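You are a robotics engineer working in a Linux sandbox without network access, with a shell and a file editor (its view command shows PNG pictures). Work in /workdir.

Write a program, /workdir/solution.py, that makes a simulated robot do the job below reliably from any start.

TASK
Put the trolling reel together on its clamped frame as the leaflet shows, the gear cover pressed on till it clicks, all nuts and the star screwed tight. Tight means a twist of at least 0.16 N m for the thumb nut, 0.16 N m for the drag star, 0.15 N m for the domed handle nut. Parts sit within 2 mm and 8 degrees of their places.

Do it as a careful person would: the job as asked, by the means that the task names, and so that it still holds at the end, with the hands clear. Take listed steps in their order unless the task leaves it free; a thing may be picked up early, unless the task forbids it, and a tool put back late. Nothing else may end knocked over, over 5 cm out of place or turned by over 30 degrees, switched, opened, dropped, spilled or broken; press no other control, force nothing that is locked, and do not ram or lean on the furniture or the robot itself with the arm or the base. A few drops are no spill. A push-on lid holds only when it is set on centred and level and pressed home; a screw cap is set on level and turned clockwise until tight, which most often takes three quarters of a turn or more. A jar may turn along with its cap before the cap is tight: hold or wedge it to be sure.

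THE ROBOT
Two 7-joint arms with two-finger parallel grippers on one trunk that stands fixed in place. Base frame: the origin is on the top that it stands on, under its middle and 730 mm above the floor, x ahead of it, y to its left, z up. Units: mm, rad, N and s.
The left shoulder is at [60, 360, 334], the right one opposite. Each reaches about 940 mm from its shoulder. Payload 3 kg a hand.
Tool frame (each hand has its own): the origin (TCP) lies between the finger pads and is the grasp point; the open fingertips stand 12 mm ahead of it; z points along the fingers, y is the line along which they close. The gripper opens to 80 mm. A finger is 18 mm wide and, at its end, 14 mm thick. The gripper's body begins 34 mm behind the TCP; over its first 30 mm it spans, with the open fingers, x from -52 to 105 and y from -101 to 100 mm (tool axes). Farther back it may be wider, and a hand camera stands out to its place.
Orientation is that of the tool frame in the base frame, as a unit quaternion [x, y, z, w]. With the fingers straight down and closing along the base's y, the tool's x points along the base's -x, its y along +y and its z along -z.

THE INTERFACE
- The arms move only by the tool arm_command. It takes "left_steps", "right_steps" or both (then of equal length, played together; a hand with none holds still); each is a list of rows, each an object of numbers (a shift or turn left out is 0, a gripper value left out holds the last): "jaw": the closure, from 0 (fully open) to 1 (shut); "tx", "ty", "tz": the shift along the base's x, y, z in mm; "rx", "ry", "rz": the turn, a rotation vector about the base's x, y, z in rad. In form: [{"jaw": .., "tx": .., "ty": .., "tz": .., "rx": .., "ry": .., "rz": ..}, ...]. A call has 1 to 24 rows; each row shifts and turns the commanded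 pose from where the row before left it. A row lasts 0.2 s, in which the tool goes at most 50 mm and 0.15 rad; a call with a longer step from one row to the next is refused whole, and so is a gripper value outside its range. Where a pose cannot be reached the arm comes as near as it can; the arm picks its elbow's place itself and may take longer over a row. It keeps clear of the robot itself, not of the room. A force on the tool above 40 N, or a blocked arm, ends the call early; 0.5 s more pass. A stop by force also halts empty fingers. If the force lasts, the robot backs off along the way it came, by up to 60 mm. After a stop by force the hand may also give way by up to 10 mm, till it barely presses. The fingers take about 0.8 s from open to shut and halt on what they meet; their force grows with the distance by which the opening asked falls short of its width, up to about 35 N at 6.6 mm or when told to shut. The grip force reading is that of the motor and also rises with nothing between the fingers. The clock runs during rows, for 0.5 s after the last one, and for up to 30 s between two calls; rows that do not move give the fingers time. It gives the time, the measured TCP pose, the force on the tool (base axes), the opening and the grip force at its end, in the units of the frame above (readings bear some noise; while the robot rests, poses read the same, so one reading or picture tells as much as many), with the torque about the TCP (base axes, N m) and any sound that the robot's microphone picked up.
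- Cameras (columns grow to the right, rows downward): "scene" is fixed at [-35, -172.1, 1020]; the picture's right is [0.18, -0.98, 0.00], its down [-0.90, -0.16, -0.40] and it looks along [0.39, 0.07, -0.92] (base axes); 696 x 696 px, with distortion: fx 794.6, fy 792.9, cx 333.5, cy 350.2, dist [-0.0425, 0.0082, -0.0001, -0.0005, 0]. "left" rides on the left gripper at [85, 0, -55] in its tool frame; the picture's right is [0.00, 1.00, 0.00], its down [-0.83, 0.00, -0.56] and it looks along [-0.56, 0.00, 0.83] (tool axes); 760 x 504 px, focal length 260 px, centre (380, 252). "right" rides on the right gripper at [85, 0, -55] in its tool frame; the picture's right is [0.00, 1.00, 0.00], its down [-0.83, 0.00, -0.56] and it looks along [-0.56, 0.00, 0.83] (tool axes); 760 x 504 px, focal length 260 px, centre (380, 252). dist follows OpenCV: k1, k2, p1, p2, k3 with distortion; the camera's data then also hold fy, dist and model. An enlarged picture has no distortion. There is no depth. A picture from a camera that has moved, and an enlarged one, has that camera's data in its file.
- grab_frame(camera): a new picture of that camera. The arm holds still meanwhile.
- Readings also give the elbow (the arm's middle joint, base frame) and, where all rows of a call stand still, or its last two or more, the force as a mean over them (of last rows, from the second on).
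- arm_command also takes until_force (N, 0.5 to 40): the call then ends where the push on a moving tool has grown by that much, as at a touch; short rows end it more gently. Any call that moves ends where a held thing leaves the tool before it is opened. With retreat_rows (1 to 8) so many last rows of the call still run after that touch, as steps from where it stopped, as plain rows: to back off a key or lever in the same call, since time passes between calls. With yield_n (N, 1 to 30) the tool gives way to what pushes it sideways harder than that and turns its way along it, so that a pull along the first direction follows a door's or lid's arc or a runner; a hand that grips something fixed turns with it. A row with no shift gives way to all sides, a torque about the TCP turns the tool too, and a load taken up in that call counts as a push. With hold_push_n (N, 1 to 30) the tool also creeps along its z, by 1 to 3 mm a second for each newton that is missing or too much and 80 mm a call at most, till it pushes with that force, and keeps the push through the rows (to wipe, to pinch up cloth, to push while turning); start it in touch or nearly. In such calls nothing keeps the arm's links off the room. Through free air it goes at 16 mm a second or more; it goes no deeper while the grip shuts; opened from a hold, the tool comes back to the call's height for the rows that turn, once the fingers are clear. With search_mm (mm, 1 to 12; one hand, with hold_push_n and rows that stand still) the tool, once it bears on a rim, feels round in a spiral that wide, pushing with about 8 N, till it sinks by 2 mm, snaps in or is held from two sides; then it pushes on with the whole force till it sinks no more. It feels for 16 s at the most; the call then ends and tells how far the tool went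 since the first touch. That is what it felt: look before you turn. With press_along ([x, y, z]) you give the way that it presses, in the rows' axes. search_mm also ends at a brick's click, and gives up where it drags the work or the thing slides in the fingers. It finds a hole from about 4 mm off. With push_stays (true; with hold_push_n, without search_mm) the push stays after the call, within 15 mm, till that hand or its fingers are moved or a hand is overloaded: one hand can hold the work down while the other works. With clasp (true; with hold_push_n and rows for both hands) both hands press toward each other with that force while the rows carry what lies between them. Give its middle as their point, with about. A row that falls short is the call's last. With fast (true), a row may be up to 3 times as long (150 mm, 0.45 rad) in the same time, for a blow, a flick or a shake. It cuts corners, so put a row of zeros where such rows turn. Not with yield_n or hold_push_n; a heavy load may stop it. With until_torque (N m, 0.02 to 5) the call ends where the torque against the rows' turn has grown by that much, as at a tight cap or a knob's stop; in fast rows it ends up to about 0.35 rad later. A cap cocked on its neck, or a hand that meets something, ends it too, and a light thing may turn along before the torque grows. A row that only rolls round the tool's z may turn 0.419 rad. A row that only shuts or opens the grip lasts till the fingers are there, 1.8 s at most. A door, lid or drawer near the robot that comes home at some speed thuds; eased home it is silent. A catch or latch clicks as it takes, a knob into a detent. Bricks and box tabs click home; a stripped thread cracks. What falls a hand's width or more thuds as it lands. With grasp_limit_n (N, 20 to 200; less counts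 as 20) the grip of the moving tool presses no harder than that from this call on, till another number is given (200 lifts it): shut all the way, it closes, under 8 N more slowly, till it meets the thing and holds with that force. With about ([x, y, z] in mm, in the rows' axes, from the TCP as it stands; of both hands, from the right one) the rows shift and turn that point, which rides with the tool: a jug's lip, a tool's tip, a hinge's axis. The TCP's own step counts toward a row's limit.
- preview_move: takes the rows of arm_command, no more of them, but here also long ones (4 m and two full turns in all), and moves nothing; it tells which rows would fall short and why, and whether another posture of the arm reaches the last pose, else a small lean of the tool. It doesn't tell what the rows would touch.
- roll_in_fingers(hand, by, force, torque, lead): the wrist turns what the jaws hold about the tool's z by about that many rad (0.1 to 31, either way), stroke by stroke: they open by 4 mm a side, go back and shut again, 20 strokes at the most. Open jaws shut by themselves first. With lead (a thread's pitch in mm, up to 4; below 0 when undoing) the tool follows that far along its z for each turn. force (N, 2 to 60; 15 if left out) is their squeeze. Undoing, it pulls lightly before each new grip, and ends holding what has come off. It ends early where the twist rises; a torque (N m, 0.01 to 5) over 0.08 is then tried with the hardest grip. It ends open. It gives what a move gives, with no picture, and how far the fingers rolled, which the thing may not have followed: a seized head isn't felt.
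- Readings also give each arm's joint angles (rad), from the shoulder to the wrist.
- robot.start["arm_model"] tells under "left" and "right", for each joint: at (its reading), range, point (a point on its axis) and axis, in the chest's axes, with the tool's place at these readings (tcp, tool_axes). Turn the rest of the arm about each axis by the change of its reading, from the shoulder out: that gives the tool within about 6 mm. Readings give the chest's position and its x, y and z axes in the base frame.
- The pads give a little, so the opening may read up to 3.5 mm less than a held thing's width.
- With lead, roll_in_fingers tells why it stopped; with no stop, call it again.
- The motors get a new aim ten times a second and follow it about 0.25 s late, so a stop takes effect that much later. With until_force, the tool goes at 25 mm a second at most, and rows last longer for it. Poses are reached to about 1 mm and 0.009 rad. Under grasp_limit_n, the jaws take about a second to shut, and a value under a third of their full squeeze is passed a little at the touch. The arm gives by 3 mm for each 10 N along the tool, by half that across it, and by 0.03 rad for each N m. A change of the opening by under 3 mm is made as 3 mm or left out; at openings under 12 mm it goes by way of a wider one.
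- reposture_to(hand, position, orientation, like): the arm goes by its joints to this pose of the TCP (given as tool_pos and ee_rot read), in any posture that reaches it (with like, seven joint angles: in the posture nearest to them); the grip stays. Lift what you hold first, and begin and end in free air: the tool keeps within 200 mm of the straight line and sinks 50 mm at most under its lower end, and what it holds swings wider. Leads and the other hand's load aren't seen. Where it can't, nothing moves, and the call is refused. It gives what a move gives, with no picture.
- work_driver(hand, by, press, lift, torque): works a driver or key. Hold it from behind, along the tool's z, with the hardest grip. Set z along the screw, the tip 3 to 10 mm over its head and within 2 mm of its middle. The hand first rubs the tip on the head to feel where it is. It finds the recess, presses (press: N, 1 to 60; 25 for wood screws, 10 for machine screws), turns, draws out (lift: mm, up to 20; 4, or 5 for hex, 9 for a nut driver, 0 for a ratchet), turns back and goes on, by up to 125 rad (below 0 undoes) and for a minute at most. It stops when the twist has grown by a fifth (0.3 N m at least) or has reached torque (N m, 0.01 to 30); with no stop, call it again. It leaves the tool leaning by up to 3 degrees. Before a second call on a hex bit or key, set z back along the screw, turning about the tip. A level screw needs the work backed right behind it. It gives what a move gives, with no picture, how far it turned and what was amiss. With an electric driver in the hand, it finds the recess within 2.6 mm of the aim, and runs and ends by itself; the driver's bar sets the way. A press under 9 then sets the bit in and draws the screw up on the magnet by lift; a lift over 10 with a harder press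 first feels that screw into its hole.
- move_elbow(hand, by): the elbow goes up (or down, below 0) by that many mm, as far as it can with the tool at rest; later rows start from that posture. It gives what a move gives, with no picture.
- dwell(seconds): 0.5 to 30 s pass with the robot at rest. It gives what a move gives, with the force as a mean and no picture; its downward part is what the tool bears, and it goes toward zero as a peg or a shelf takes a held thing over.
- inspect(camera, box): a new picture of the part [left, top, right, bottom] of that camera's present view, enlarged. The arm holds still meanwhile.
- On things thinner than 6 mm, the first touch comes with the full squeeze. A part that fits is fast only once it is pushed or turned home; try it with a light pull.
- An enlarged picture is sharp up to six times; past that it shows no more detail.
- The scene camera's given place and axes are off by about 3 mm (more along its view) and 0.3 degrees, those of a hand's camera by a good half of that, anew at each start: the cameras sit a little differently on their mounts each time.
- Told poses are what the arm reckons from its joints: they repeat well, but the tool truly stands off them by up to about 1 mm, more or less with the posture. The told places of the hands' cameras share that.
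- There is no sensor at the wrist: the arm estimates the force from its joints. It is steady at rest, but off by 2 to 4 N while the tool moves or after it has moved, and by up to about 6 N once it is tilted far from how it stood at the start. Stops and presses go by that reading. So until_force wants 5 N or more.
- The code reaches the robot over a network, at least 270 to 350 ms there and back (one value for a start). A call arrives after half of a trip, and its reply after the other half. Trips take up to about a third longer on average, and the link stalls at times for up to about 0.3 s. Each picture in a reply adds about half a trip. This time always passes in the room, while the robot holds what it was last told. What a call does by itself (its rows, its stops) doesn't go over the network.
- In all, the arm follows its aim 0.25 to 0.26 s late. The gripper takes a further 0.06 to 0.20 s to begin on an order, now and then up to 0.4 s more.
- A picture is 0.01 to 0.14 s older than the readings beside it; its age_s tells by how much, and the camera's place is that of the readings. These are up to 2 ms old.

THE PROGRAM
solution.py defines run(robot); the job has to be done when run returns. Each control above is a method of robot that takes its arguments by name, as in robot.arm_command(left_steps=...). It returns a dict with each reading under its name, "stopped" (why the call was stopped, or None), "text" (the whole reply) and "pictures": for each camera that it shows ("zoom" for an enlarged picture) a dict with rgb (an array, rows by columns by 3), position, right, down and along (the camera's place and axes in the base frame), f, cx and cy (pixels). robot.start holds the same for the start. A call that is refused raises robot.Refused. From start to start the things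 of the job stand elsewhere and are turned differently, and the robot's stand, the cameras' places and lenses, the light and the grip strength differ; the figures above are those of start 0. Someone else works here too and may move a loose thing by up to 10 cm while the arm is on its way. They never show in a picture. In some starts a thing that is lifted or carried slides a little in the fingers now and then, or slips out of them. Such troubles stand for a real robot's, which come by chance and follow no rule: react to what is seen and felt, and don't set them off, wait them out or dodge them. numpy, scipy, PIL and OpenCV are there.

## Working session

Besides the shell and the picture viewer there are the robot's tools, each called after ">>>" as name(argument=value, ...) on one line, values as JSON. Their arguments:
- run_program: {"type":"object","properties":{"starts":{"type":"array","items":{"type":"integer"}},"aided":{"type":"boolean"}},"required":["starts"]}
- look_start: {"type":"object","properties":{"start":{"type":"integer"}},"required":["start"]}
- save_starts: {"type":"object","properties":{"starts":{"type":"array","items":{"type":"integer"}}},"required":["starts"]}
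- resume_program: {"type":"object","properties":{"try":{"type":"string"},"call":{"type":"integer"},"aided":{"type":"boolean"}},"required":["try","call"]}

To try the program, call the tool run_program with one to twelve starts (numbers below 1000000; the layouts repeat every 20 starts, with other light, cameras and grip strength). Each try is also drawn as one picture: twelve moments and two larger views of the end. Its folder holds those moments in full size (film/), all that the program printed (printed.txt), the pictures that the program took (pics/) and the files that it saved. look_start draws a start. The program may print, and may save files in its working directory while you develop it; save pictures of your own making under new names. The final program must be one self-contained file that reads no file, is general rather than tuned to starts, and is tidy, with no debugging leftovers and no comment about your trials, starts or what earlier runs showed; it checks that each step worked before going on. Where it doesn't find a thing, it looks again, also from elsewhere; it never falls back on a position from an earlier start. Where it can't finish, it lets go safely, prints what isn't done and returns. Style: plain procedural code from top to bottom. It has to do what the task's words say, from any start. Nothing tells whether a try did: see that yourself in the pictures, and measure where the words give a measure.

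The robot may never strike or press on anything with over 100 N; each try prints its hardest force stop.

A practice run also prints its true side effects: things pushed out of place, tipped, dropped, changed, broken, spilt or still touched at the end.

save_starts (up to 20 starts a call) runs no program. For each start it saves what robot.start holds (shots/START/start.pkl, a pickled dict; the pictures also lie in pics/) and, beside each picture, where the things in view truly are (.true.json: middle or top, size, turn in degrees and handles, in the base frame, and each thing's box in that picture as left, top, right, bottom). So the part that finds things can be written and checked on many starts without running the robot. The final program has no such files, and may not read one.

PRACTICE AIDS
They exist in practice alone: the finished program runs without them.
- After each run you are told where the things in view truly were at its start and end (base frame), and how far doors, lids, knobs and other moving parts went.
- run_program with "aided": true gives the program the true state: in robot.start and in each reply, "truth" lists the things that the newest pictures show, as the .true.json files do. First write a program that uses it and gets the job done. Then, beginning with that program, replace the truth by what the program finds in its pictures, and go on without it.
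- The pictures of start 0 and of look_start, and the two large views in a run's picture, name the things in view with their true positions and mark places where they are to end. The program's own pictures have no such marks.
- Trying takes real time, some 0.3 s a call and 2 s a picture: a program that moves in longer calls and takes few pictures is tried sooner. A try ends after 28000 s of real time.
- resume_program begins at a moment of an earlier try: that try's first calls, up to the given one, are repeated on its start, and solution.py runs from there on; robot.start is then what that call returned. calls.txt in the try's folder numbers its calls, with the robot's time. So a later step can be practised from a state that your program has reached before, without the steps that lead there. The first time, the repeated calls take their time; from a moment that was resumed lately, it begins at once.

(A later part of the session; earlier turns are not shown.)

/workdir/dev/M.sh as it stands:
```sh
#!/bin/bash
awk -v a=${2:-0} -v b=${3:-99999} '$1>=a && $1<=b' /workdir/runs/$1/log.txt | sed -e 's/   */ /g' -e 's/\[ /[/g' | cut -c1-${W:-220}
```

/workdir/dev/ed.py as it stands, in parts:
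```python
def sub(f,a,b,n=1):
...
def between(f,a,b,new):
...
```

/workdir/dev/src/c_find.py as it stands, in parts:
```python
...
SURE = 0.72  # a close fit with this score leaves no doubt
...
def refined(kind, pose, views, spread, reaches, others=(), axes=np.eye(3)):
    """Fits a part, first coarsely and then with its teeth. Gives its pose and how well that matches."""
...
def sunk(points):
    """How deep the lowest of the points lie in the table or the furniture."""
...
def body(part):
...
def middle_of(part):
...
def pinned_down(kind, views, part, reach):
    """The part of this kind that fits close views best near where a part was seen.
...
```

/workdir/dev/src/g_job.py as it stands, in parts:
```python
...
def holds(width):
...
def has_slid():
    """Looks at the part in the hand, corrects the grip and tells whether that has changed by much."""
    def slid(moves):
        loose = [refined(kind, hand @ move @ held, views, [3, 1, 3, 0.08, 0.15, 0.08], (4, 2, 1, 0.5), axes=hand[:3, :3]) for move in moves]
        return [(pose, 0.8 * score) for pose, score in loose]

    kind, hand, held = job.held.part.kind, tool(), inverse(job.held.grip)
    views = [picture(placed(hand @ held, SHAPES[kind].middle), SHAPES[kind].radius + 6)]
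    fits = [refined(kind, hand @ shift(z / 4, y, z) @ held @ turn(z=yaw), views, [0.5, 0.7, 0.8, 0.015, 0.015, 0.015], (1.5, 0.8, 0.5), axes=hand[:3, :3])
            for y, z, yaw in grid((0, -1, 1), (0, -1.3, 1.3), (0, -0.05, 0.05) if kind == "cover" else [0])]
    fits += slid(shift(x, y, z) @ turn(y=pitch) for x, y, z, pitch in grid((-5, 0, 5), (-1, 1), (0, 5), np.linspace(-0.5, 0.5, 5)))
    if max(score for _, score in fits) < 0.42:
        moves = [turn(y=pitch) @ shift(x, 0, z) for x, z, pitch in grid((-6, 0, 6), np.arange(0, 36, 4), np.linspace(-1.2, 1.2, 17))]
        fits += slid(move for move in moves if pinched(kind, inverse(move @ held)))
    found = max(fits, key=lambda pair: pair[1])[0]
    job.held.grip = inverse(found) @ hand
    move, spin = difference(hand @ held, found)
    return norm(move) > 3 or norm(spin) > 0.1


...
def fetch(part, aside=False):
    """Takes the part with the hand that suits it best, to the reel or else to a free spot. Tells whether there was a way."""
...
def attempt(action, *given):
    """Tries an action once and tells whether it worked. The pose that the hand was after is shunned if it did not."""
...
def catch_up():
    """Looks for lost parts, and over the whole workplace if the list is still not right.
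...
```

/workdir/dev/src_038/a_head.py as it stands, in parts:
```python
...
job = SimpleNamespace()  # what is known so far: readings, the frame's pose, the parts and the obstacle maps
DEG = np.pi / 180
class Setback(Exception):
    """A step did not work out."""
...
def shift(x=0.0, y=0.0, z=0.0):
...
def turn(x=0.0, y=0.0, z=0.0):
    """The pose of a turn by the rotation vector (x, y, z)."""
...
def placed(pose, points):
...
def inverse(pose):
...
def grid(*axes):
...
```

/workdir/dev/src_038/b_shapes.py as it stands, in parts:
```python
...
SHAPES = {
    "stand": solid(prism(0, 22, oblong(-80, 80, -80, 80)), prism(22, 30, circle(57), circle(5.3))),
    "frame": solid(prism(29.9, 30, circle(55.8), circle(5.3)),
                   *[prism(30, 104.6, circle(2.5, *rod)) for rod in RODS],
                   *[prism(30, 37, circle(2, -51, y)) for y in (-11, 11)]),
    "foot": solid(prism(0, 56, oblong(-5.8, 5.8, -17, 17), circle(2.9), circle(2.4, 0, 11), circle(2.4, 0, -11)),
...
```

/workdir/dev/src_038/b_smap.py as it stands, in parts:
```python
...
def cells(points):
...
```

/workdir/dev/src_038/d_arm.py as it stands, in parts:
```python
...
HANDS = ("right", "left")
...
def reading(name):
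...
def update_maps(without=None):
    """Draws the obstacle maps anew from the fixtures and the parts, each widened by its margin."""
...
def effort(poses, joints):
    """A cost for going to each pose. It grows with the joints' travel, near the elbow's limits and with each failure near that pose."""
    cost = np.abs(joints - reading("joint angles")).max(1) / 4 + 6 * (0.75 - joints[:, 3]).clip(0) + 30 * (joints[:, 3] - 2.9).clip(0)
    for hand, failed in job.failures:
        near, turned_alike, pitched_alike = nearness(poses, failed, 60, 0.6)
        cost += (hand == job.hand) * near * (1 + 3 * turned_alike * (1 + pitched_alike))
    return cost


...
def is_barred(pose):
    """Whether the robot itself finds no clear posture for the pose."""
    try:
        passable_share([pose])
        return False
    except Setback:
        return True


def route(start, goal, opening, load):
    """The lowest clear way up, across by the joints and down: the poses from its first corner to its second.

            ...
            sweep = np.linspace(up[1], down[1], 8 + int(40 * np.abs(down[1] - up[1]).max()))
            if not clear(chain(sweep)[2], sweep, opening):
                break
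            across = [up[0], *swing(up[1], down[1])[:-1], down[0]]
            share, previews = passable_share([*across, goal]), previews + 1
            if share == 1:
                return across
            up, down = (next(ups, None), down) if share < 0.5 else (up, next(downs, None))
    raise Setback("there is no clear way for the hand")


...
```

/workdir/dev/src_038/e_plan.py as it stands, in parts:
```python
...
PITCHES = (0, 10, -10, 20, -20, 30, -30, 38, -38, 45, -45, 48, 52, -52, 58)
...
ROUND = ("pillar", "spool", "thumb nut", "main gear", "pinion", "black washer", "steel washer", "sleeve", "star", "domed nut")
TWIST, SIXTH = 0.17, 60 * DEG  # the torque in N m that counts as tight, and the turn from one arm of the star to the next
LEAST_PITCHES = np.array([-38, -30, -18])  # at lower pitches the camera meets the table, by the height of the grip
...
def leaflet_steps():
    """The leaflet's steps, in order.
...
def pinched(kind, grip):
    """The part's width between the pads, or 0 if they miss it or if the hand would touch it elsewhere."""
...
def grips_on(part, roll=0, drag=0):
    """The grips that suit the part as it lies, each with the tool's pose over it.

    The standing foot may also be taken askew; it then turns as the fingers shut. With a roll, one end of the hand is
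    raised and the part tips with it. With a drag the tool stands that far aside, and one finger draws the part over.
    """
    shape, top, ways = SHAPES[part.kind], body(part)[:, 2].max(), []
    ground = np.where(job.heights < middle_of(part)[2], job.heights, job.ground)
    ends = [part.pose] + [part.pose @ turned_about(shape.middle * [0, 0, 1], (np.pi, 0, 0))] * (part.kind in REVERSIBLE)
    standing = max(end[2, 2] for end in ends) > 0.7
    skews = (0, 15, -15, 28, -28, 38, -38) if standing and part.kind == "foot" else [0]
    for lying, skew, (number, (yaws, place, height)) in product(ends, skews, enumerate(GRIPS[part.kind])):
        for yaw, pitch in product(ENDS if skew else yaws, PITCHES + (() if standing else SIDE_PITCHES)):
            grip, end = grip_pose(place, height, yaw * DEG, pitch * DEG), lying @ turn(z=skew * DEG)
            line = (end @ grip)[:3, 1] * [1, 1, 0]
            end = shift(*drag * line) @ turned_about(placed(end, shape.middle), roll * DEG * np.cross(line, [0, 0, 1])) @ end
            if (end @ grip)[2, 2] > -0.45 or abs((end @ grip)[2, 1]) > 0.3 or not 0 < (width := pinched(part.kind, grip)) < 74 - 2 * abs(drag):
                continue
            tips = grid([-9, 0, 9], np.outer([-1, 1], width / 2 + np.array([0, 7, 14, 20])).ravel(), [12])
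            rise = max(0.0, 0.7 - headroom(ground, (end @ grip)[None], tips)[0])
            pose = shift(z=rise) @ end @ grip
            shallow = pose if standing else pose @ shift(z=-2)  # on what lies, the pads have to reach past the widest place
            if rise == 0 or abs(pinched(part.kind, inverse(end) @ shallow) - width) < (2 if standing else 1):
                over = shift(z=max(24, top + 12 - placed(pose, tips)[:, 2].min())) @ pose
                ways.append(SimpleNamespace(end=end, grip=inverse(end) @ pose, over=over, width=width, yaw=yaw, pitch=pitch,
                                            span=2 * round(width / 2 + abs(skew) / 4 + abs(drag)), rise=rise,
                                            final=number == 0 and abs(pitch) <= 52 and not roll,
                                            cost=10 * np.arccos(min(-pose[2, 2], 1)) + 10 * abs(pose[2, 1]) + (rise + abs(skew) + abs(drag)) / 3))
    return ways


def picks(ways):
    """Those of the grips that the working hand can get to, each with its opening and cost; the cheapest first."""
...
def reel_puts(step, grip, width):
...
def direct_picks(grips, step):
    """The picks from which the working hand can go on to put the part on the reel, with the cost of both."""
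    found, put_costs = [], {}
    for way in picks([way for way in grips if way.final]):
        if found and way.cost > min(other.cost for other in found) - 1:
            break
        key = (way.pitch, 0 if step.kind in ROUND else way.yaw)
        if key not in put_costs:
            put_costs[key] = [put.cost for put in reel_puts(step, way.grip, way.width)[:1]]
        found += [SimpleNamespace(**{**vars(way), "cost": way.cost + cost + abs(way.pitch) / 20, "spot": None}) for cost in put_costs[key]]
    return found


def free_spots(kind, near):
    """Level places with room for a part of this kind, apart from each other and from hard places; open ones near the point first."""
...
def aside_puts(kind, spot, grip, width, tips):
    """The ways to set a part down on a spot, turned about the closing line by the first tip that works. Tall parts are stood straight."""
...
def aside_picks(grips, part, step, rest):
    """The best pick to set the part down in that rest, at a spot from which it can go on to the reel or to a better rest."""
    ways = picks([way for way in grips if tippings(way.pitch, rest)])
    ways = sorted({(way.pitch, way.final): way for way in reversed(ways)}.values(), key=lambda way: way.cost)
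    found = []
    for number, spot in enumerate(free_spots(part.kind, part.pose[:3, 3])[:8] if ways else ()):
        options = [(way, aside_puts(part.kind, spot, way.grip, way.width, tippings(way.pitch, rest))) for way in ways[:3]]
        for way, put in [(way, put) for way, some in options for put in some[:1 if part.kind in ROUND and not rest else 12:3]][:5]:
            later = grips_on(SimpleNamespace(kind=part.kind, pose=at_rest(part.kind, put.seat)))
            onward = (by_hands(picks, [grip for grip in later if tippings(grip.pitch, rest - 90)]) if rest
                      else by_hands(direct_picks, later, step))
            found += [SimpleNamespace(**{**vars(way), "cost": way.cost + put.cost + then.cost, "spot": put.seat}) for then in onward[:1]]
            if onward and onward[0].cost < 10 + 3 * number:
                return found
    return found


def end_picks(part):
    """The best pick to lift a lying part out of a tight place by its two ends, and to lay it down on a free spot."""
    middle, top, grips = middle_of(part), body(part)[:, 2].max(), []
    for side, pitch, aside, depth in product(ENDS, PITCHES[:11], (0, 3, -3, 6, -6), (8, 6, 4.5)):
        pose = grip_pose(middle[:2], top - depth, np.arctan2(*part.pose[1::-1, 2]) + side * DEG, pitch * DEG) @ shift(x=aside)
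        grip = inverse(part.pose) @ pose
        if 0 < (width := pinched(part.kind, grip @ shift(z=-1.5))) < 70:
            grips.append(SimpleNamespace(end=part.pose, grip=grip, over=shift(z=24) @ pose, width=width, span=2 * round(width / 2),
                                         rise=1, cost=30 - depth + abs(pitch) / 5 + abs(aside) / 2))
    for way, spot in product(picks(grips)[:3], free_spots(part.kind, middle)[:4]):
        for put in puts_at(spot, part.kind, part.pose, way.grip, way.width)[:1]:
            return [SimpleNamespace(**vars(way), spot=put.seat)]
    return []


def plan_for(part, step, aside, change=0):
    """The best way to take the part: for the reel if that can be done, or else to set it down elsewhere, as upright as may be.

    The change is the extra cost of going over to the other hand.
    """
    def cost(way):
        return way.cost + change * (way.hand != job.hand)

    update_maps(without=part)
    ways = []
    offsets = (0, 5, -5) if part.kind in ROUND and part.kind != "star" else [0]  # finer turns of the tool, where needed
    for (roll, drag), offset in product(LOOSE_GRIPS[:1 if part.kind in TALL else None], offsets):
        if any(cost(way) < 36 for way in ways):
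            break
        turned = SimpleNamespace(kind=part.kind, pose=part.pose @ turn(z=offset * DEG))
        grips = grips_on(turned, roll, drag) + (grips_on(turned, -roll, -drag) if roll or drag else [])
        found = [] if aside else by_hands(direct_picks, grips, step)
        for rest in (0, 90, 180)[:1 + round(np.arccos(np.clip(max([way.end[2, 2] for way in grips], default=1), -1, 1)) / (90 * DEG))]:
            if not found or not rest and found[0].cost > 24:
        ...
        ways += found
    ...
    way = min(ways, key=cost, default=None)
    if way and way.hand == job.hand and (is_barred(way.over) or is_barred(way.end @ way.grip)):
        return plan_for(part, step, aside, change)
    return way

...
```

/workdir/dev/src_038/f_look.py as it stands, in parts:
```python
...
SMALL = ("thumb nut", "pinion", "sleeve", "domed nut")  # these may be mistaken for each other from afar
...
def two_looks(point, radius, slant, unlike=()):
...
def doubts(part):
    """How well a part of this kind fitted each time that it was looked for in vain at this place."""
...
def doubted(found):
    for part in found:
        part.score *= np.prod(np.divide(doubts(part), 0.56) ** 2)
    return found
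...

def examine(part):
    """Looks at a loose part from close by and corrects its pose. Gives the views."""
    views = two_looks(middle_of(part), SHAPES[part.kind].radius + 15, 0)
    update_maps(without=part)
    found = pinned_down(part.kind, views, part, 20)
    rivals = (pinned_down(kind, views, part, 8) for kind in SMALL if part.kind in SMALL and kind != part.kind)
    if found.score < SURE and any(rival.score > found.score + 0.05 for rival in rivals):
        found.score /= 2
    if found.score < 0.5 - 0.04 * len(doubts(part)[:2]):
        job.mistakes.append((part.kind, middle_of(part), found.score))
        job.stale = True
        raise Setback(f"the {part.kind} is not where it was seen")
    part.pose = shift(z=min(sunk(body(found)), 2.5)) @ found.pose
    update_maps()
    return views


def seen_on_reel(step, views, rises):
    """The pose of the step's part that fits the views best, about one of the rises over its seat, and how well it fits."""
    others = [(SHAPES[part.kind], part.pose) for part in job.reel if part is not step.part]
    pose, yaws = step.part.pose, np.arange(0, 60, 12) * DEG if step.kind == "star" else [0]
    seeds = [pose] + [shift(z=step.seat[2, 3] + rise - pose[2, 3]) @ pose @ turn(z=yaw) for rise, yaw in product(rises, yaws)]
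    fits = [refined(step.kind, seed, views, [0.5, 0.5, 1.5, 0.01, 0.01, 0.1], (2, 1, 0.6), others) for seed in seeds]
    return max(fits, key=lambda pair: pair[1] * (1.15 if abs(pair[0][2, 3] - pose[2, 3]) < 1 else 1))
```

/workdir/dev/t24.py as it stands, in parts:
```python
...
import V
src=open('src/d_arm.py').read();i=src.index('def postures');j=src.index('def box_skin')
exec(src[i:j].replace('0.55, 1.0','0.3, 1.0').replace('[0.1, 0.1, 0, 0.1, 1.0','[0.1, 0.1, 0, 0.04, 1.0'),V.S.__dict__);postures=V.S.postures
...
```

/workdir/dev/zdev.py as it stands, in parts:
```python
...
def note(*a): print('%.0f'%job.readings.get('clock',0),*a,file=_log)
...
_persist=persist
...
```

View /workdir/v/b.png

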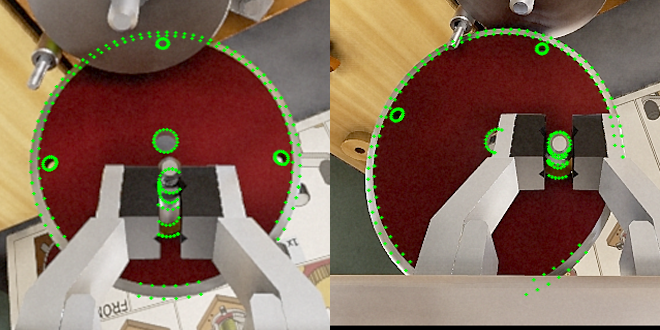

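```bash
cd /workdir/dev; export OMP_NUM_THREADS=1; python3 - <<'E'
import glob,re,collections,numpy as np
st=collections.defaultdict(list)
for f in sorted(glob.glob('/workdir/runs/0[23]*/log.txt')):
    y=None
    for l in open(f):
        m=re.search(r'plan_for head plate \w+ yaw(\d+) pitch(\S+)',l)
        if m: y=(int(m[1]),int(m[2]))
        m=re.search(r'has_slid head plate (True|False) d\[(.*?)\] r\[(.*?)\] tight(\S+) loose(\S+) ',l)
        if m and y: st[y].append((m[4],[round(float(x)) for x in m[3].split()]));y=None
for k in sorted(st): print(k,len(st[k]),st[k][:5])
E
cat > /tmp/e.py <<'E'
from ed import *
sub('g_job.py','''    def slid(moves):
        loose = [refined(kind, hand @ move @ held, views, [3, 1, 3, 0.08, 0.15, 0.08], (4, 2, 1, 0.5), axes=hand[:3, :3]) for move in moves]
''','''    def slid(moves, *reaches):
        loose = [refined(kind, hand @ move @ held, views, [3, 1, 3, 0.08, 0.15, 0.08], reaches, axes=hand[:3, :3]) for move in moves]
''')
between('g_job.py','    fits += slid(shift(x, y, z)','    found = max(fits','''    moves = [shift(x, y, z) @ turn(y=pitch) for x, y, z, pitch in grid((-5, 0, 5), (-1, 1), (0, 5), np.linspace(-0.5, 0.5, 5))]
    fits += slid(moves, 4, 2, 1, 0.5)
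    if max(score for _, score in fits) < 0.42:  # it may have swung far round
        moves = [turn(y=pitch) @ shift(z=z) @ turn(z=yaw) for pitch, z, yaw in grid(np.linspace(-1.2, 1.2, 17), range(0, 30, 4), np.linspace(-0.5, 0.5, 5))]
        fits += slid([move for move in moves if pinched(kind, inverse(move @ held))], 10, 5, 2, 1, 0.5)
''')
E
PYTHONPATH=. python3 /tmp/e.py; python3 t91.py
```

```text
(0, 0) 13 [('0.67', [0, 0, 0]), ('0.69', [0, 0, 0]), ('0.68', [0, 0, -1]), ('0.79', [0, 0, 0]), ('0.77', [0, 0, 0])]
(15, 0) 3 [('0.73', [0, -1, 0]), ('0.76', [0, 0, 0]), ('0.76', [0, 0, 0])]
(15, 10) 1 [('0.79', [0, 0, 0])]
(30, 0) 13 [('0.76', [0, 0, 0]), ('0.71', [0, -1, 0]), ('0.73', [0, 0, 0]), ('0.75', [0, 0, 0]), ('0.50', [0, -1, 1])]
(30, 10) 2 [('0.65', [0, -1, 1]), ('0.81', [0, 0, 0])]
(45, 0) 10 [('0.76', [0, 0, 0]), ('0.73', [0, -1, 0]), ('0.79', [0, 0, 0]), ('0.77', [0, 0, 0]), ('0.82', [0, 0, 0])]
(105, 10) 1 [('0.76', [0, -1, 0])]
(135, 0) 4 [('0.55', [0, 0, -1]), ('0.76', [0, 0, 0]), ('0.73', [0, 0, 0]), ('0.69', [0, 0, 0])]
(165, 20) 1 [('0.49', [0, -5, -1])]
(315, -10) 1 [('0.71', [0, -1, 0])]
(315, 0) 2 [('0.78', [0, 0, 0]), ('0.77', [0, 1, 0])]
(330, 0) 14 [('0.62', [0, 0, -1]), ('0.78', [0, 0, 0]), ('0.73', [0, 0, 0]), ('0.77', [0, 0, 0]), ('0.78', [0, 0, 0])]
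(345, 0) 6 [('0.78', [0, 0, 0]), ('0.57', [0, 0, -1]), ('0.79', [0, 0, 0]), ('0.77', [0, 0, 0]), ('0.80', [0, 0, 0])]
(345, 10) 1 [('0.78', [0, 1, 0])]
038_start205 True [-65.8  14.5  17. ] [-14. -56.  26.] 0.47 29s
038_start205 True [-67.2  15.2  18.5] [-16. -57.  27.] 0.47 28s
037_start159 True [-70.8 -13.3  -9.8] [ 19. -65. -23.] 0.54 29s
035_start131 True [ 6.8 24.8 -3.3] [  2.  -1. -38.] 0.40 4s
```

```bash
cd /workdir/dev; export OMP_NUM_THREADS=1; cat > /tmp/e.py <<'E'
from ed import *
sub('g_job.py','if pinched(kind, inverse(move @ held))]','if holds(pinched(kind, inverse(move @ held)))]')
between('f_look.py','def examine(part):','def seen_on_reel','''def examine(part):
    """Looks at a loose part from close by, and again from elsewhere if in doubt, and corrects its pose. Gives the views."""
    views, best = [], 0
    for _ in range(2):
        views = two_looks(middle_of(part), SHAPES[part.kind].radius + 15, 20 * DEG * bool(views), views)
        update_maps(without=part)
        found = pinned_down(part.kind, views, part, 20)
        rivals = (pinned_down(kind, views, part, 8) for kind in SMALL if part.kind in SMALL and kind != part.kind)
        if found.score < SURE and any(rival.score > found.score + 0.05 for rival in rivals):
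            found.score /= 2
        best = max(best, found.score)
        if found.score < 0.38:
            break
        part.pose = shift(z=min(sunk(body(found)), 2.5)) @ found.pose
        update_maps()
        if found.score > 0.5 - 0.04 * len(doubts(part)[:2]):
            return views
    job.mistakes.append((part.kind, middle_of(part), best))
    job.stale = True
    raise Setback(f"the {part.kind} is not where it was seen")


''')
sub('f_look.py','np.prod(np.divide(doubts(part), 0.56) ** 2)','np.prod(np.divide(doubts(part), 0.46).clip(0, 0.96) ** 3)')
sub('d_arm.py','''It grows with the joints' travel, near the elbow's limits and with each failure near that pose."""
    cost = np.abs(joints - reading("joint angles")).max(1) / 4 + 6 * (0.75 - joints[:, 3]).clip(0) + 30 * (joints[:, 3] - 2.9).clip(0)
''','''

    It grows with the joints' travel, near the elbow's limits, with a wrist that is nearly straight and with each failure near that pose.
    """
    cost = (np.abs(joints - reading("joint angles")).max(1) / 4 + 6 * (0.75 - joints[:, 3]).clip(0) + 30 * (joints[:, 3] - 2.9).clip(0)
            + 25 * (0.35 - joints[:, 5]).clip(0) * np.abs(joints[:, 4]))
''')
sub('d_arm.py','"""A cost for going to each pose. \n','"""A cost for going to each pose.\n')
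sub('d_arm.py','''    except Setback:
        return True


def route''','''    except Setback:
        job.failures.append((job.hand, pose))
        return True


def route''')
sub('d_arm.py','''    raise Setback("there is no clear way for the hand")''','''    job.failures += [(job.hand, start)] * bool(job.held)  # the grip that the part was taken in may be to blame
    raise Setback("there is no clear way for the hand")''')
sub('e_plan.py','''    found, put_costs = [], {}''','''    found, best_puts = [], {}''')
between('e_plan.py','        if key not in put_costs:','    return found\n\n\ndef free_spots','''        if key not in best_puts:
            best_puts[key] = [(put.cost, shift(z=put.short) @ put.seat @ way.grip) for put in reel_puts(step, way.grip, way.width)[:1]]
        found += [SimpleNamespace(**{**vars(way), "cost": way.cost + cost + abs(way.pitch) / 20}, spot=None, goal=goal)
                  for cost, goal in best_puts[key]]
''')
sub('e_plan.py','''found += [SimpleNamespace(**{**vars(way), "cost": way.cost + put.cost + then.cost, "spot": put.seat}) for then in onward[:1]]''',
'''found += [SimpleNamespace(**{**vars(way), "cost": way.cost + put.cost + then.cost}, spot=put.seat, goal=put.seat @ way.grip)
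                      for then in onward[:1]]''')
sub('e_plan.py','SimpleNamespace(**vars(way), spot=put.seat)]','SimpleNamespace(**vars(way), spot=put.seat, goal=put.seat @ way.grip)]')
sub('e_plan.py','(is_barred(way.over) or is_barred(way.end @ way.grip))','any(map(is_barred, (way.over, way.end @ way.grip, way.goal, shift(z=40) @ way.goal)))')
sub('e_plan.py','''            pose = shift(z=rise) @ end @ grip
''','''            pose = shift(z=rise) @ end @ grip
            if standing and part.kind in WASHERS and rise > 2:
                corner = placed(pose, [-9 * np.sign(pose[2, 0]), 0, 12])
                pose = shift(*(middle_of(part) - corner)[:2] * abs(pitch) / (abs(pitch) + 9)) @ pose
''')
sub('e_plan.py','''raised and the part tips with it. With a drag the tool stands that far aside, and one finger draws the part over.
''','''raised and the part tips with it. With a drag the tool stands that far aside, and one finger draws the part over.
    A pitched hand reaches a washer on a flat top only with the fingers' lowest corners, so these are set at its middle.
''')
sub('e_plan.py','TWIST, SIXTH =','WASHERS = ("black washer", "steel washer")\nTWIST, SIXTH =')
E
PYTHONPATH=. python3 /tmp/e.py; ./build.sh; grep -n "def shift" -A4 src/a_head.py; cat t16.py | cut -c1-250; sed -n '/^def effort/,/return cost/p' src/d_arm.py
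```

```text
24:def shift(x=0.0, y=0.0, z=0.0):
25-    pose = np.eye(4)
26-    pose[:3, 3] = x, y, z
27-    return pose
28-
from t15 import *
import pickle
fits=[r for f in glob.glob('/tmp/cl?.pkl') for r in pickle.load(open(f,'rb'))]
def parts_of(n):
    P=true_parts(n)
    for p in P:
        if p.tilt>3 or p.kind in('cover','star'):
            r=[r for r in fits if r['n']==n and r['kind']==p.kind and norm(r['c']-p.centre)<2]
            if r:
                q=r[0]['pose'];p.pose=shift(*(p.centre-placed(q,SHAPES[p.kind].middle)))@q
    k,c=EXTRA[n];P.append(SimpleNamespace(kind=k,centre=np.array(c),tilt=0,pose=shift(*c[:2],job.ground[cells(np.array(c))])))
    if n==18: P[-1].pose=shift(380,-393,13)@turn(x=.4)@shift(z=-8.7);P[-1].tilt=23
    return P
EXTRA={n:('domed nut',(*c,9)) for n,c in enumerate([(215,35),(172,-176),(74,-139),(128,-484),(133,-218),(134,-122),(208,-443),(247,-257),(193,-44),(168,74),(0,0),(246,-180),(145,-21),(160,-171),(171,-293),(265,-270),(0,0),(414,-319),(380,-393),(221,-
EXTRA[10]=('thumb nut',(134,-196,7));EXTRA[16]=('thumb nut',(293,272,7))

def sequence(n,verbose=False):
    setup(n,'right');job.parts=parts_of(n);job.failures=[];out=[];T=time.time()
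    steps=job.steps=leaflet_steps()
    for step in steps:
        if step.kind in('foot','head plate'):
            for p in job.parts:
                if norm(p.pose[:2,3]-job.frame[:2,3])<220 and shut_in(p):
                    w=plan_for(p,[s for s in steps if s.kind==p.kind][0],True)
                    out.append(f"EARLY{step.kind[0]} {p.kind}({p.centre[0]:.0f},{p.centre[1]:.0f}) "+(f"{w.hand[0]}{w.pitch}>({w.spot[0,3]:.0f},{w.spot[1,3]:.0f});" if w else 'NONE;'))
                    if w: p.pose=at_rest(p.kind,w.spot)
        cand=[p for p in job.parts if p.kind==step.kind]
        if cand:
            p=cand[0];s=''
            for k in range(3):
                w=plan_for(p,step,False)
                if w is None: s+=' NONE';break
                job.hand=w.hand;s+=f" {w.hand[0]}{w.pitch}/{w.cost:.0f}"
                if w.spot is None: break
                s+=f">({w.spot[0,3]:.0f},{w.spot[1,3]:.0f})";p.pose=at_rest(p.kind,w.spot)
            if verbose or not((s[2]=='0' or s[2:4]=='10' or s[2:5]=='-10') and '>' not in s and w.cost<11): out.append(f"{p.kind}({p.centre[0]:.0f},{p.centre[1]:.0f}){'T' if p.tilt>3 else ''}:{s};")
            job.parts=[q for q in job.parts if q is not p]
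        step.part=SimpleNamespace(kind=step.kind,pose=step.seat)
        if step.thread:
            update_maps();k=by_hands(strokes,step,62 if step.kind=='star' else 29)
            if not k: out.append('NOSTROKE '+step.kind)
            elif k[0].pitch or k[0].sweep<1.8: out.append(f"stroke {k[0].hand[0]} {k[0].pitch/DEG:.0f} {k[0].sweep/DEG:.0f};")
            if k: job.hand=k[0].hand
            step.part.pose=shift(z=-step.thread[1])@step.seat
        job.reel.append(step.part)
    print(n,'%.0fs'%(time.time()-T),' '.join(out),flush=True)
if __name__=='__main__':
    for n in map(int,sys.argv[1:]): sequence(n)
def effort(poses, joints):
    """A cost for going to each pose.

    It grows with the joints' travel, near the elbow's limits, with a wrist that is nearly straight and with each failure near that pose.
    """
    cost = (np.abs(joints - reading("joint angles")).max(1) / 4 + 6 * (0.75 - joints[:, 3]).clip(0) + 30 * (joints[:, 3] - 2.9).clip(0)
            + 25 * (0.35 - joints[:, 5]).clip(0) * np.abs(joints[:, 4]))
    for hand, failed in job.failures:
        near, turned_alike, pitched_alike = nearness(poses, failed, 60, 0.6)
        cost += (hand == job.hand) * near * (1 + 3 * turned_alike * (1 + pitched_alike))
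    return cost
```

```bash
cd /workdir/dev; export OMP_NUM_THREADS=1; cat > /tmp/e.py <<'E'
from ed import *
sub('e_plan.py','shift(*(middle_of(part) - corner)[:2]','shift(*(placed(end, shape.middle) - corner)[:2]')
E
PYTHONPATH=. python3 /tmp/e.py; cat > /tmp/wash.py <<'E'

def run(robot):
    global PITCHES
    vars(job).update(robot=robot, readings=robot.start, arms=robot.start["arm_model"], chest=np.array(robot.start["chest position"]),
                     mounts={hand: np.eye(4) for hand in HANDS}, biases={hand: np.zeros(3) for hand in HANDS},
                     hand=HANDS[0], held=None, aim=np.eye(4), frame=np.eye(4), parts=[], reel=[], clicked=False,
                     failures=[], barred=[], mistakes=[], hard_places=[], lost=[], dropped={}, surveys=0, stale=False)
    _persist(get_ready);job.steps=leaflet_steps()
    w=[p for p in job.parts if p.kind=='steel washer'][0]
    kind='steel washer' if middle_of(w)[1]>160 else 'black washer'
    _g=grips_on;force=[None]
    globals()['grips_on']=lambda part,*a:[x for x in _g(part,*a) if force[0] is None or x.pitch==force[0]]
    globals()['plan_for']=lambda part,step,aside,change=0:_plan(part)
    def _plan(part):
        update_maps(without=part);job.failures=[]
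        W=picks(grips_on(part));r=None
        for w in W[:10]:
            spot=free_spots(part.kind,part.pose[:3,3])[0] if middle_of(part)[2]>14 else part.pose[:3,3]*[1,1,0]+[0,0,job.ground[cells(middle_of(part))]]
            P=aside_puts(part.kind,spot,w.grip,w.width,[0])
            if P: r=SimpleNamespace(**vars(w),spot=P[0].seat);break
        update_maps();note('plan_for',part.kind,r and (r.pitch,r.yaw,r.rise));return r
    for p in ([0] if kind=='black washer' else [])+[20,-20,30,38,10,45,20,-20,30,48]:
        force[0]=p
        def go():
            catch_up();part=[q for q in job.parts if q.kind==kind][0];print(kind,p,fetch(part,True))
        if not attempt(go): print('failed',p);attempt(recover)
E
./build.sh /tmp/wash.py; (python3 t16.py 6 10 3 13 > /tmp/t16.txt 2>&1 &)
```

```text
(no output)
```

>>> run_program(starts=[100,108], aided=true)

```text
start 100: the program ran to its end; ended at 530 s after 298 calls; force stops 1, the hardest at 40 N; side effects: none; picture: runs/039_start100/film.png
truly, at the start (base frame, mm): reel pillar middle [415.0, 100.0, 36.0], turned -90.0 degrees; reel pillar middle [415.0, 165.0, 36.0], turned -90.0 degrees; reel foot middle [534.0, 174.0, 28.0], turned -138.0 degrees; wound reel spool middle [450.0, -330.0, 56.0], turned -90.0 degrees; reel head plate middle [445.0, -197.0, 43.0], turned -90.0 degrees; small pinion middle [249.0, 119.0, 15.0], turned 113.0 degrees; main gear middle [330.0, -347.0, 19.0], turned -90.0 degrees; black drag washer middle [350.0, 100.0, 19.0], turned -90.0 degrees; steel washer middle [293.0, 173.0, 9.0], turned -84.0 degrees; white spacer sleeve middle [260.0, -235.0, 16.0], turned 151.0 degrees; reel handle middle [134.0, -25.0, 15.0], turned -179.0 degrees; thumb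 nut middle [207.0, -183.0, 15.0], turned -35.0 degrees; thumb nut middle [287.0, -194.0, 15.0], turned 17.0 degrees; thumb nut middle [86.0, 41.0, 7.0], turned 12.0 degrees; gear cover middle [468.0, -7.0, 12.0], turned 6.0 degrees; drag star middle [330.0, -260.0, 19.0], turned -90.0 degrees
truly, at the end (base frame, mm): reel pillar middle [415.0, 100.0, 36.0], turned -90.0 degrees; reel pillar middle [415.0, 165.0, 36.0], turned -90.0 degrees; reel foot middle [534.0, 174.0, 28.0], turned -138.0 degrees; wound reel spool middle [450.0, -330.0, 56.0], turned -90.0 degrees; reel head plate middle [445.0, -197.0, 43.0], turned -90.0 degrees; small pinion middle [322.0, 147.0, 15.0], turned 109.0 degrees; main gear middle [330.0, -347.0, 19.0], turned -90.0 degrees; black drag washer middle [350.0, 100.0, 19.0], turned -90.0 degrees; steel washer middle [292.0, 173.0, 9.0], turned -78.0 degrees; white spacer sleeve middle [260.0, -235.0, 16.0], turned 151.0 degrees; reel handle middle [134.0, -25.0, 15.0], turned -179.0 degrees; thumb nut middle [207.0, -183.0, 15.0], turned -35.0 degrees; thumb nut middle [287.0, -194.0, 15.0], turned 17.0 degrees; thumb nut middle [86.0, 41.0, 7.0], turned 12.0 degrees; gear cover middle [468.0, -7.0, 12.0], turned 6.0 degrees; drag star middle [330.0, -260.0, 19.0], turned -90.0 degrees
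steel washer 20 True
steel washer -20 True
steel washer 30 True
steel washer 38 True
steel washer 10 True
Setback: the steel washer did not come with the hand.
failed 45
Setback: the fingers met something on their way down to the steel washer.
failed 20
Setback: the fingers met something on their way down to the steel washer.
failed -20
Setback: the fingers met something on their way down to the steel washer.
failed 30
Setback: the fingers met something on their way down to the steel washer.
failed 48

start 108: the program ran to its end; ended at 254 s after 153 calls; force stops 0; side effects: none; picture: runs/039_start108/film.png
truly, at the start (base frame, mm): reel pillar middle [415.0, 100.0, 36.0], turned -90.0 degrees; reel pillar middle [415.0, 165.0, 36.0], turned -90.0 degrees; reel foot middle [467.0, 47.0, 28.0], turned -111.0 degrees; wound reel spool middle [450.0, -330.0, 56.0], turned -90.0 degrees; reel head plate middle [445.0, -193.0, 43.0], turned -90.0 degrees; small pinion middle [403.0, 226.0, 7.0], turned -6.0 degrees; main gear middle [330.0, -347.0, 19.0], turned -90.0 degrees; black drag washer middle [350.0, 100.0, 19.0], turned -90.0 degrees; steel washer middle [293.0, 138.0, 9.0], turned -114.0 degrees; white spacer sleeve middle [116.0, -65.0, 8.0], turned -30.0 degrees; reel handle middle [218.0, -140.0, 23.0], turned -170.0 degrees; thumb nut middle [114.0, -196.0, 7.0], turned -135.0 degrees; thumb nut middle [220.0, 4.0, 7.0], turned -24.0 degrees; thumb nut middle [456.0, -82.0, 7.0], turned -7.0 degrees; gear cover middle [332.0, -165.0, 20.0], turned -90.0 degrees; drag star middle [330.0, -260.0, 19.0], turned -90.0 degrees
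truly, at the end (base frame, mm): reel pillar middle [415.0, 100.0, 36.0], turned -90.0 degrees; reel pillar middle [415.0, 165.0, 36.0], turned -90.0 degrees; reel foot middle [467.0, 47.0, 28.0], turned -111.0 degrees; wound reel spool middle [450.0, -330.0, 56.0], turned -90.0 degrees; reel head plate middle [445.0, -193.0, 43.0], turned -90.0 degrees; small pinion middle [403.0, 226.0, 7.0], turned -6.0 degrees; main gear middle [330.0, -347.0, 19.0], turned -90.0 degrees; black drag washer middle [350.0, 100.0, 19.0], turned -90.0 degrees; steel washer middle [293.0, 138.0, 9.0], turned -114.0 degrees; white spacer sleeve middle [116.0, -65.0, 8.0], turned -30.0 degrees; reel handle middle [218.0, -140.0, 23.0], turned -170.0 degrees; thumb nut middle [114.0, -196.0, 7.0], turned -135.0 degrees; thumb nut middle [220.0, 4.0, 7.0], turned -24.0 degrees; thumb nut middle [456.0, -82.0, 7.0], turned -7.0 degrees; gear cover middle [332.0, -165.0, 20.0], turned -90.0 degrees; drag star middle [330.0, -260.0, 19.0], turned -90.0 degrees
black washer 0 False
black washer 20 False
black washer -20 False
black washer 30 False
black washer 38 False
black washer 10 False
black washer 45 False
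black washer 20 False
black washer -20 False
black washer 30 False
black washer 48 False
```

```bash
cd /workdir; W=200 dev/M.sh 039_start100 200 470 | grep -A2 "until_for=7\|plan_for" | grep -v "^--" | cut -c1-190 | head -70; cat /tmp/t16.txt
```

```text
203 plan_for steel washer (-20, np.int64(0), np.float64(4.704093389521312))
207 . r arm [301. 168.5 62.4] y-29.9 t0.4 F [0.3 0.5 -2.6] Tz0.07 w 45.6 q3 0.19 q7 1.80 
209 . r arm [294. 171.1 47.6] y4.0 t19.8 F [2.2 1. 0.6] Tz-0.01 w 45.6 q3 -0.07 q7 1.81 
216 . r arm until_for=7 [293.7 172. 22.4] y3.6 t20.3 F [1.1 0.2 2.5] Tz0.08 w 45.9 q3 -0.10 q7 1.87 
218 . r arm [294.2 171.7 22.4] y3.7 t20.5 F [-0.6 -0.6 6. ] Tz0.04 w 29.7 q3 -0.10 q7 1.87 
219 . r arm until_for=20 [294.6 171.8 45.2] y3.6 t20.5 F [-1.8 2.1 0.4] Tz-0.17 w 29.7 q3 -0.09 q7 1.84 
231 plan_for steel washer (30, np.int64(0), np.float64(4.64405415521762))
235 . r arm [292.8 172.6 44.7] y0.0 t21.0 F [-0.6 0.2 -4.5] Tz-0.02 w 79.8 q3 -0.09 q7 1.89 
237 . r arm [356.4 134.9 87.4] y-30.1 t0.1 F [-0.9 0.6 -0.7] Tz-0.06 w 79.8 q3 0.17 q7 1.65 
241 plan_for steel washer (30, np.int64(30), np.float64(4.706350645560485))
245 . r arm [300.1 176.2 63.5] y29.9 t0.3 F [1.6 0. -0.2] Tz0.11 w 45.6 q3 0.35 q7 0.87 
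247 . r arm [291.4 172.4 47.9] y33.0 t29.7 F [1.5 -0.1 -1.1] Tz-0.07 w 45.6 q3 0.48 q7 0.59 
252 . r arm until_for=7 [291.6 172.2 23.2] y33.0 t29.7 F [0.3 0.6 3.9] Tz0.20 w 45.6 q3 0.46 q7 0.58 
254 . r arm [291.9 172.3 23.4] y33.0 t29.7 F [-0.2 0.5 4.4] Tz0.20 w 29.7 q3 0.46 q7 0.58 
256 . r arm until_for=20 [292. 171.9 45.2] y33.0 t29.7 F [-0.2 -0.1 -4.3] Tz-0.11 w 29.7 q3 0.47 q7 0.58 
268 plan_for steel washer (38, np.int64(75), np.float64(5.183251819115605))
272 . r arm [291.2 173. 45.1] y30.2 t30.1 F [0. -1.5 -3. ] Tz-0.10 w 80.1 q3 0.47 q7 0.61 
274 . r arm [356.1 209.8 87.1] y29.8 t0.2 F [-0.8 -0.1 -1.9] Tz-0.08 w 80.1 q3 0.34 q7 0.77 
278 plan_for steel washer (38, np.int64(75), np.float64(4.699778583271578))
283 . r arm [300.7 168.6 70.2] y-30.1 t0.0 F [1.2 -0.8 -2.9] Tz-0.03 w 45.9 q3 0.14 q7 1.76 
287 . r arm [292.7 173.9 70.5] y78.0 t37.6 F [-0.5 -0.3 -1.9] Tz-0.09 w 45.9 q3 0.42 q7 0.04 
293 . r arm until_for=7 [293.4 173.8 23.3] y77.5 t38.1 F [1.4 -0.6 0.3] Tz-0.02 w 45.9 q3 0.39 q7 0.05 stopped in row 10 (right hand): UF; ~ now lies on the row's line, as far along as 
295 . r arm [293.5 173.8 23.3] y77.5 t38.1 F [1.4 -0.3 0.3] Tz-0.01 w 30.5 q3 0.39 q7 0.05 
296 . r arm until_for=20 [293. 173.6 47.1] y77.5 t38.1 F [0.3 -1.7 -2. ] Tz-0.04 w 30.5 q3 0.40 q7 0.05 
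311 plan_for steel washer (10, np.int64(60), np.float64(5.502951479479067))
315 . r arm [291.2 173.2 70.2] y74.8 t37.7 F [-0.3 -0.3 -2.7] Tz-0.07 w 80.1 q3 0.41 q7 0.08 
317 . r arm [329.7 235.5 86.2] y60.4 t0.3 F [-2.7 -1.4 -2.3] Tz0.11 w 80.1 q3 0.41 q7 0.33 
321 plan_for steel washer (10, np.int64(0), np.float64(4.686331073785671))
326 . r arm [301.4 172.4 62.6] y-0.0 t0.3 F [0.7 -1. -1.5] Tz-0.04 w 45.9 q3 0.20 q7 1.28 
327 . r arm [288.7 171.7 46.2] y0.2 t9.5 F [1. 0.7 -0.1] Tz0.02 w 45.9 q3 0.32 q7 1.14 
332 . r arm until_for=7 [288.9 172.7 21.6] y0.1 t10.0 F [-0.3 -1.3 1.2] Tz0.19 w 46.2 q3 0.30 q7 1.13 
334 . r arm [289.3 172.6 21.6] y0.6 t9.8 F [0.5 -2. 1.7] Tz0.06 w 30.0 q3 0.30 q7 1.13 
336 . r arm until_for=20 [288.3 171.9 44. ] y0.5 t9.9 F [0.9 0.3 -3. ] Tz-0.04 w 30.0 q3 0.32 q7 1.13 
348 plan_for steel washer None
350 . r arm [288.7 171.5 127.8] y-0.0 t9.5 F [-0.6 -0.6 -1.2] Tz-0.05 w 38.9 q3 0.36 q7 1.11 
357 . r arm [459.1 -624.2 332.6] y-55.4 t4.1 F [-0.4 -0.1 -0.3] Tz0.05 w 38.9 q3 -0.36 q7 0.39 
375 plan_for steel washer (45, np.int64(270), np.float64(4.7217920259069155))
380 . l arm [297. 175.5 70.2] y-149.6 t15.0 F [0. -1.5 0.4] Tz-0.08 w 45.9 q3 0.63 q7 -2.57 
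384 . l arm [292.3 169.2 70.2] y-93.5 t44.8 F [0.8 -0.7 1.2] Tz-0.04 w 45.9 q3 0.36 q7 -0.15 
392 . l arm until_for=7 [291.7 168.7 24.9] y-93.8 t45.1 F [1. -0.6 2.9] Tz-0.04 w 45.9 q3 0.32 q7 -0.05 stopped in row 11 (left hand): UF; ~ now lies on the row's line, as far along as t
394 . l arm [291.5 168.6 25.3] y-93.7 t45.5 F [1.2 -1.2 5. ] Tz-0.15 w 0.0 q3 0.32 q7 -0.06 
396 . l arm [291.2 168.6 25.5] y-93.7 t45.5 F [0.5 -0.8 0.8] Tz-0.13 w 45.9 q3 0.32 q7 -0.06 
399 plan_for steel washer (20, np.int64(285), np.float64(4.734881196063811))
403 . l arm [291.3 169.2 70.1] y-93.7 t45.5 F [0.8 -1. 2. ] Tz-0.24 w 79.8 q3 0.36 q7 -0.15 
406 . l arm [355.8 135.8 86.9] y-29.9 t0.1 F [0.1 0.1 0. ] Tz-0.11 w 79.8 q3 0.30 q7 0.19 
415 plan_for steel washer (20, np.int64(225), np.float64(4.699246423368037))
419 . l arm [297.6 175.4 63. ] y-150.0 t15.1 F [0.4 -0.5 0.4] Tz-0.19 w 45.9 q3 0.10 q7 -2.63 
421 . l arm [294.1 173.5 47.7] y-134.1 t20.6 F [-0.7 -0.3 0.2] Tz-0.29 w 45.9 q3 -0.28 q7 -0.44 
424 . l arm until_for=7 [293.7 174.2 36.7] y-133.7 t19.8 F [0.2 0.2 2.1] Tz-0.17 w 45.9 q3 -0.29 q7 -0.39 stopped in row 4 (left hand): UF; ~ now lies on the row's line, as far along as th
426 . l arm until_for=7 [293.8 174.2 36.6] y-133.7 t19.8 F [-0.4 1.2 1.8] Tz-0.20 w 45.9 q3 -0.29 q7 -0.39 stopped in row 2 (left hand): UF; ~ now lies on the row's line, as far along as th
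426 best steel washer [291.8 172.3 7.2] y1.1 t0.4 0.95 o14
426 SETBACK go go/fetch/take/take : the fingers met something on their way down to the steel washer
429 plan_for steel washer (-20, np.int64(210), np.float64(4.683443552499395))
433 . l arm [293.7 174.5 61.1] y-133.8 t20.3 F [0. 0.4 -0.1] Tz-0.28 w 79.8 q3 -0.27 q7 -0.54 
436 . l arm [356.1 136.2 87.9] y-30.0 t0.2 F [-1.6 0.9 -0.7] Tz-0.02 w 79.8 q3 -0.15 q7 0.09 
446 plan_for steel washer (-20, np.int64(225), np.float64(4.6807462765557455))
450 . l arm [298.1 176.1 63.2] y-150.0 t15.0 F [0.2 0. 0.5] Tz-0.06 w 45.9 q3 -0.50 q7 -2.69 
451 . l arm [290.7 170. 46.8] y-134.3 t19.5 F [-0.4 1.2 0.2] Tz-0.09 w 45.9 q3 -0.43 q7 -2.76 
456 . l arm until_for=7 [290.5 171.1 36.8] y-134.5 t19.9 F [0.4 0.6 0.8] Tz-0.17 w 45.9 q3 -0.41 q7 -2.84 stopped in row 4 (left hand): UF; ~ now lies on the row's line, as far along as th
457 . l arm until_for=7 [290.8 171.2 37.1] y-134.4 t20.0 F [-0.3 0.5 0.3] Tz-0.14 w 45.9 q3 -0.40 q7 -2.85 stopped in row 2 (left hand): UF; ~ now lies on the row's line, as far along as th
457 best steel washer [292. 172.3 7.4] y0.6 t0.2 0.95 o16
457 SETBACK go go/fetch/take/take : the fingers met something on their way down to the steel washer
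461 plan_for steel washer (30, np.int64(225), np.float64(4.70126021867386))
464 . l arm [290.9 171.1 61. ] y-134.5 t20.0 F [0.4 0.8 -0.3] Tz-0.08 w 79.8 q3 -0.44 q7 -2.69 
466 . l arm [291.8 98.3 86.6] y-90.0 t0.3 F [-0.6 0.5 -0.4] Tz-0.07 w 79.8 q3 -0.50 q7 -0.76 
Traceback (most recent call last):
  File "/workdir/dev/src/d_arm.py", line 15, in call
    reply = getattr(job.robot, name)(**given)
            ~~~~~~~^^^^^^^^^^^^^^^^^
AttributeError: 'types.SimpleNamespace' object has no attribute 'preview_move'

During handling of the above exception, another exception occurred:

Traceback (most recent call last):
  File "/workdir/dev/t16.py", line 48, in <module>
    for n in map(int,sys.argv[1:]): sequence(n)
                                    ~~~~~~~~^^^
  File "/workdir/dev/t16.py", line 24, in sequence
    w=plan_for(p,[s for s in steps if s.kind==p.kind][0],True)
  File "/workdir/dev/src/e_plan.py", line 257, in plan_for
    if way and way.hand == job.hand and any(map(is_barred, (way.over, way.end @ way.grip, way.goal, shift(z=40) @ way.goal))):
                                        ~~~^^^^^^^^^^^^^^^^^^^^^^^^^^^^^^^^^^^^^^^^^^^^^^^^^^^^^^^^^^^^^^^^^^^^^^^^^^^^^^^^^^
  File "/workdir/dev/src/d_arm.py", line 263, in is_barred
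    passable_share([pose])
    ~~~~~~~~~~~~~~^^^^^^^^
  File "/workdir/dev/src/d_arm.py", line 253, in passable_share
    trouble = call("preview_move", **{job.hand + "_steps": rows})["text"].partition("fall short: row")[2]
              ~~~~^^^^^^^^^^^^^^^^^^^^^^^^^^^^^^^^^^^^^^^^^^^^^^^
  File "/workdir/dev/src/d_arm.py", line 16, in call
    except job.robot.Refused as reason:
           ^^^^^^^^^^^^^^^^^
AttributeError: 'types.SimpleNamespace' object has no attribute 'Refused'
```

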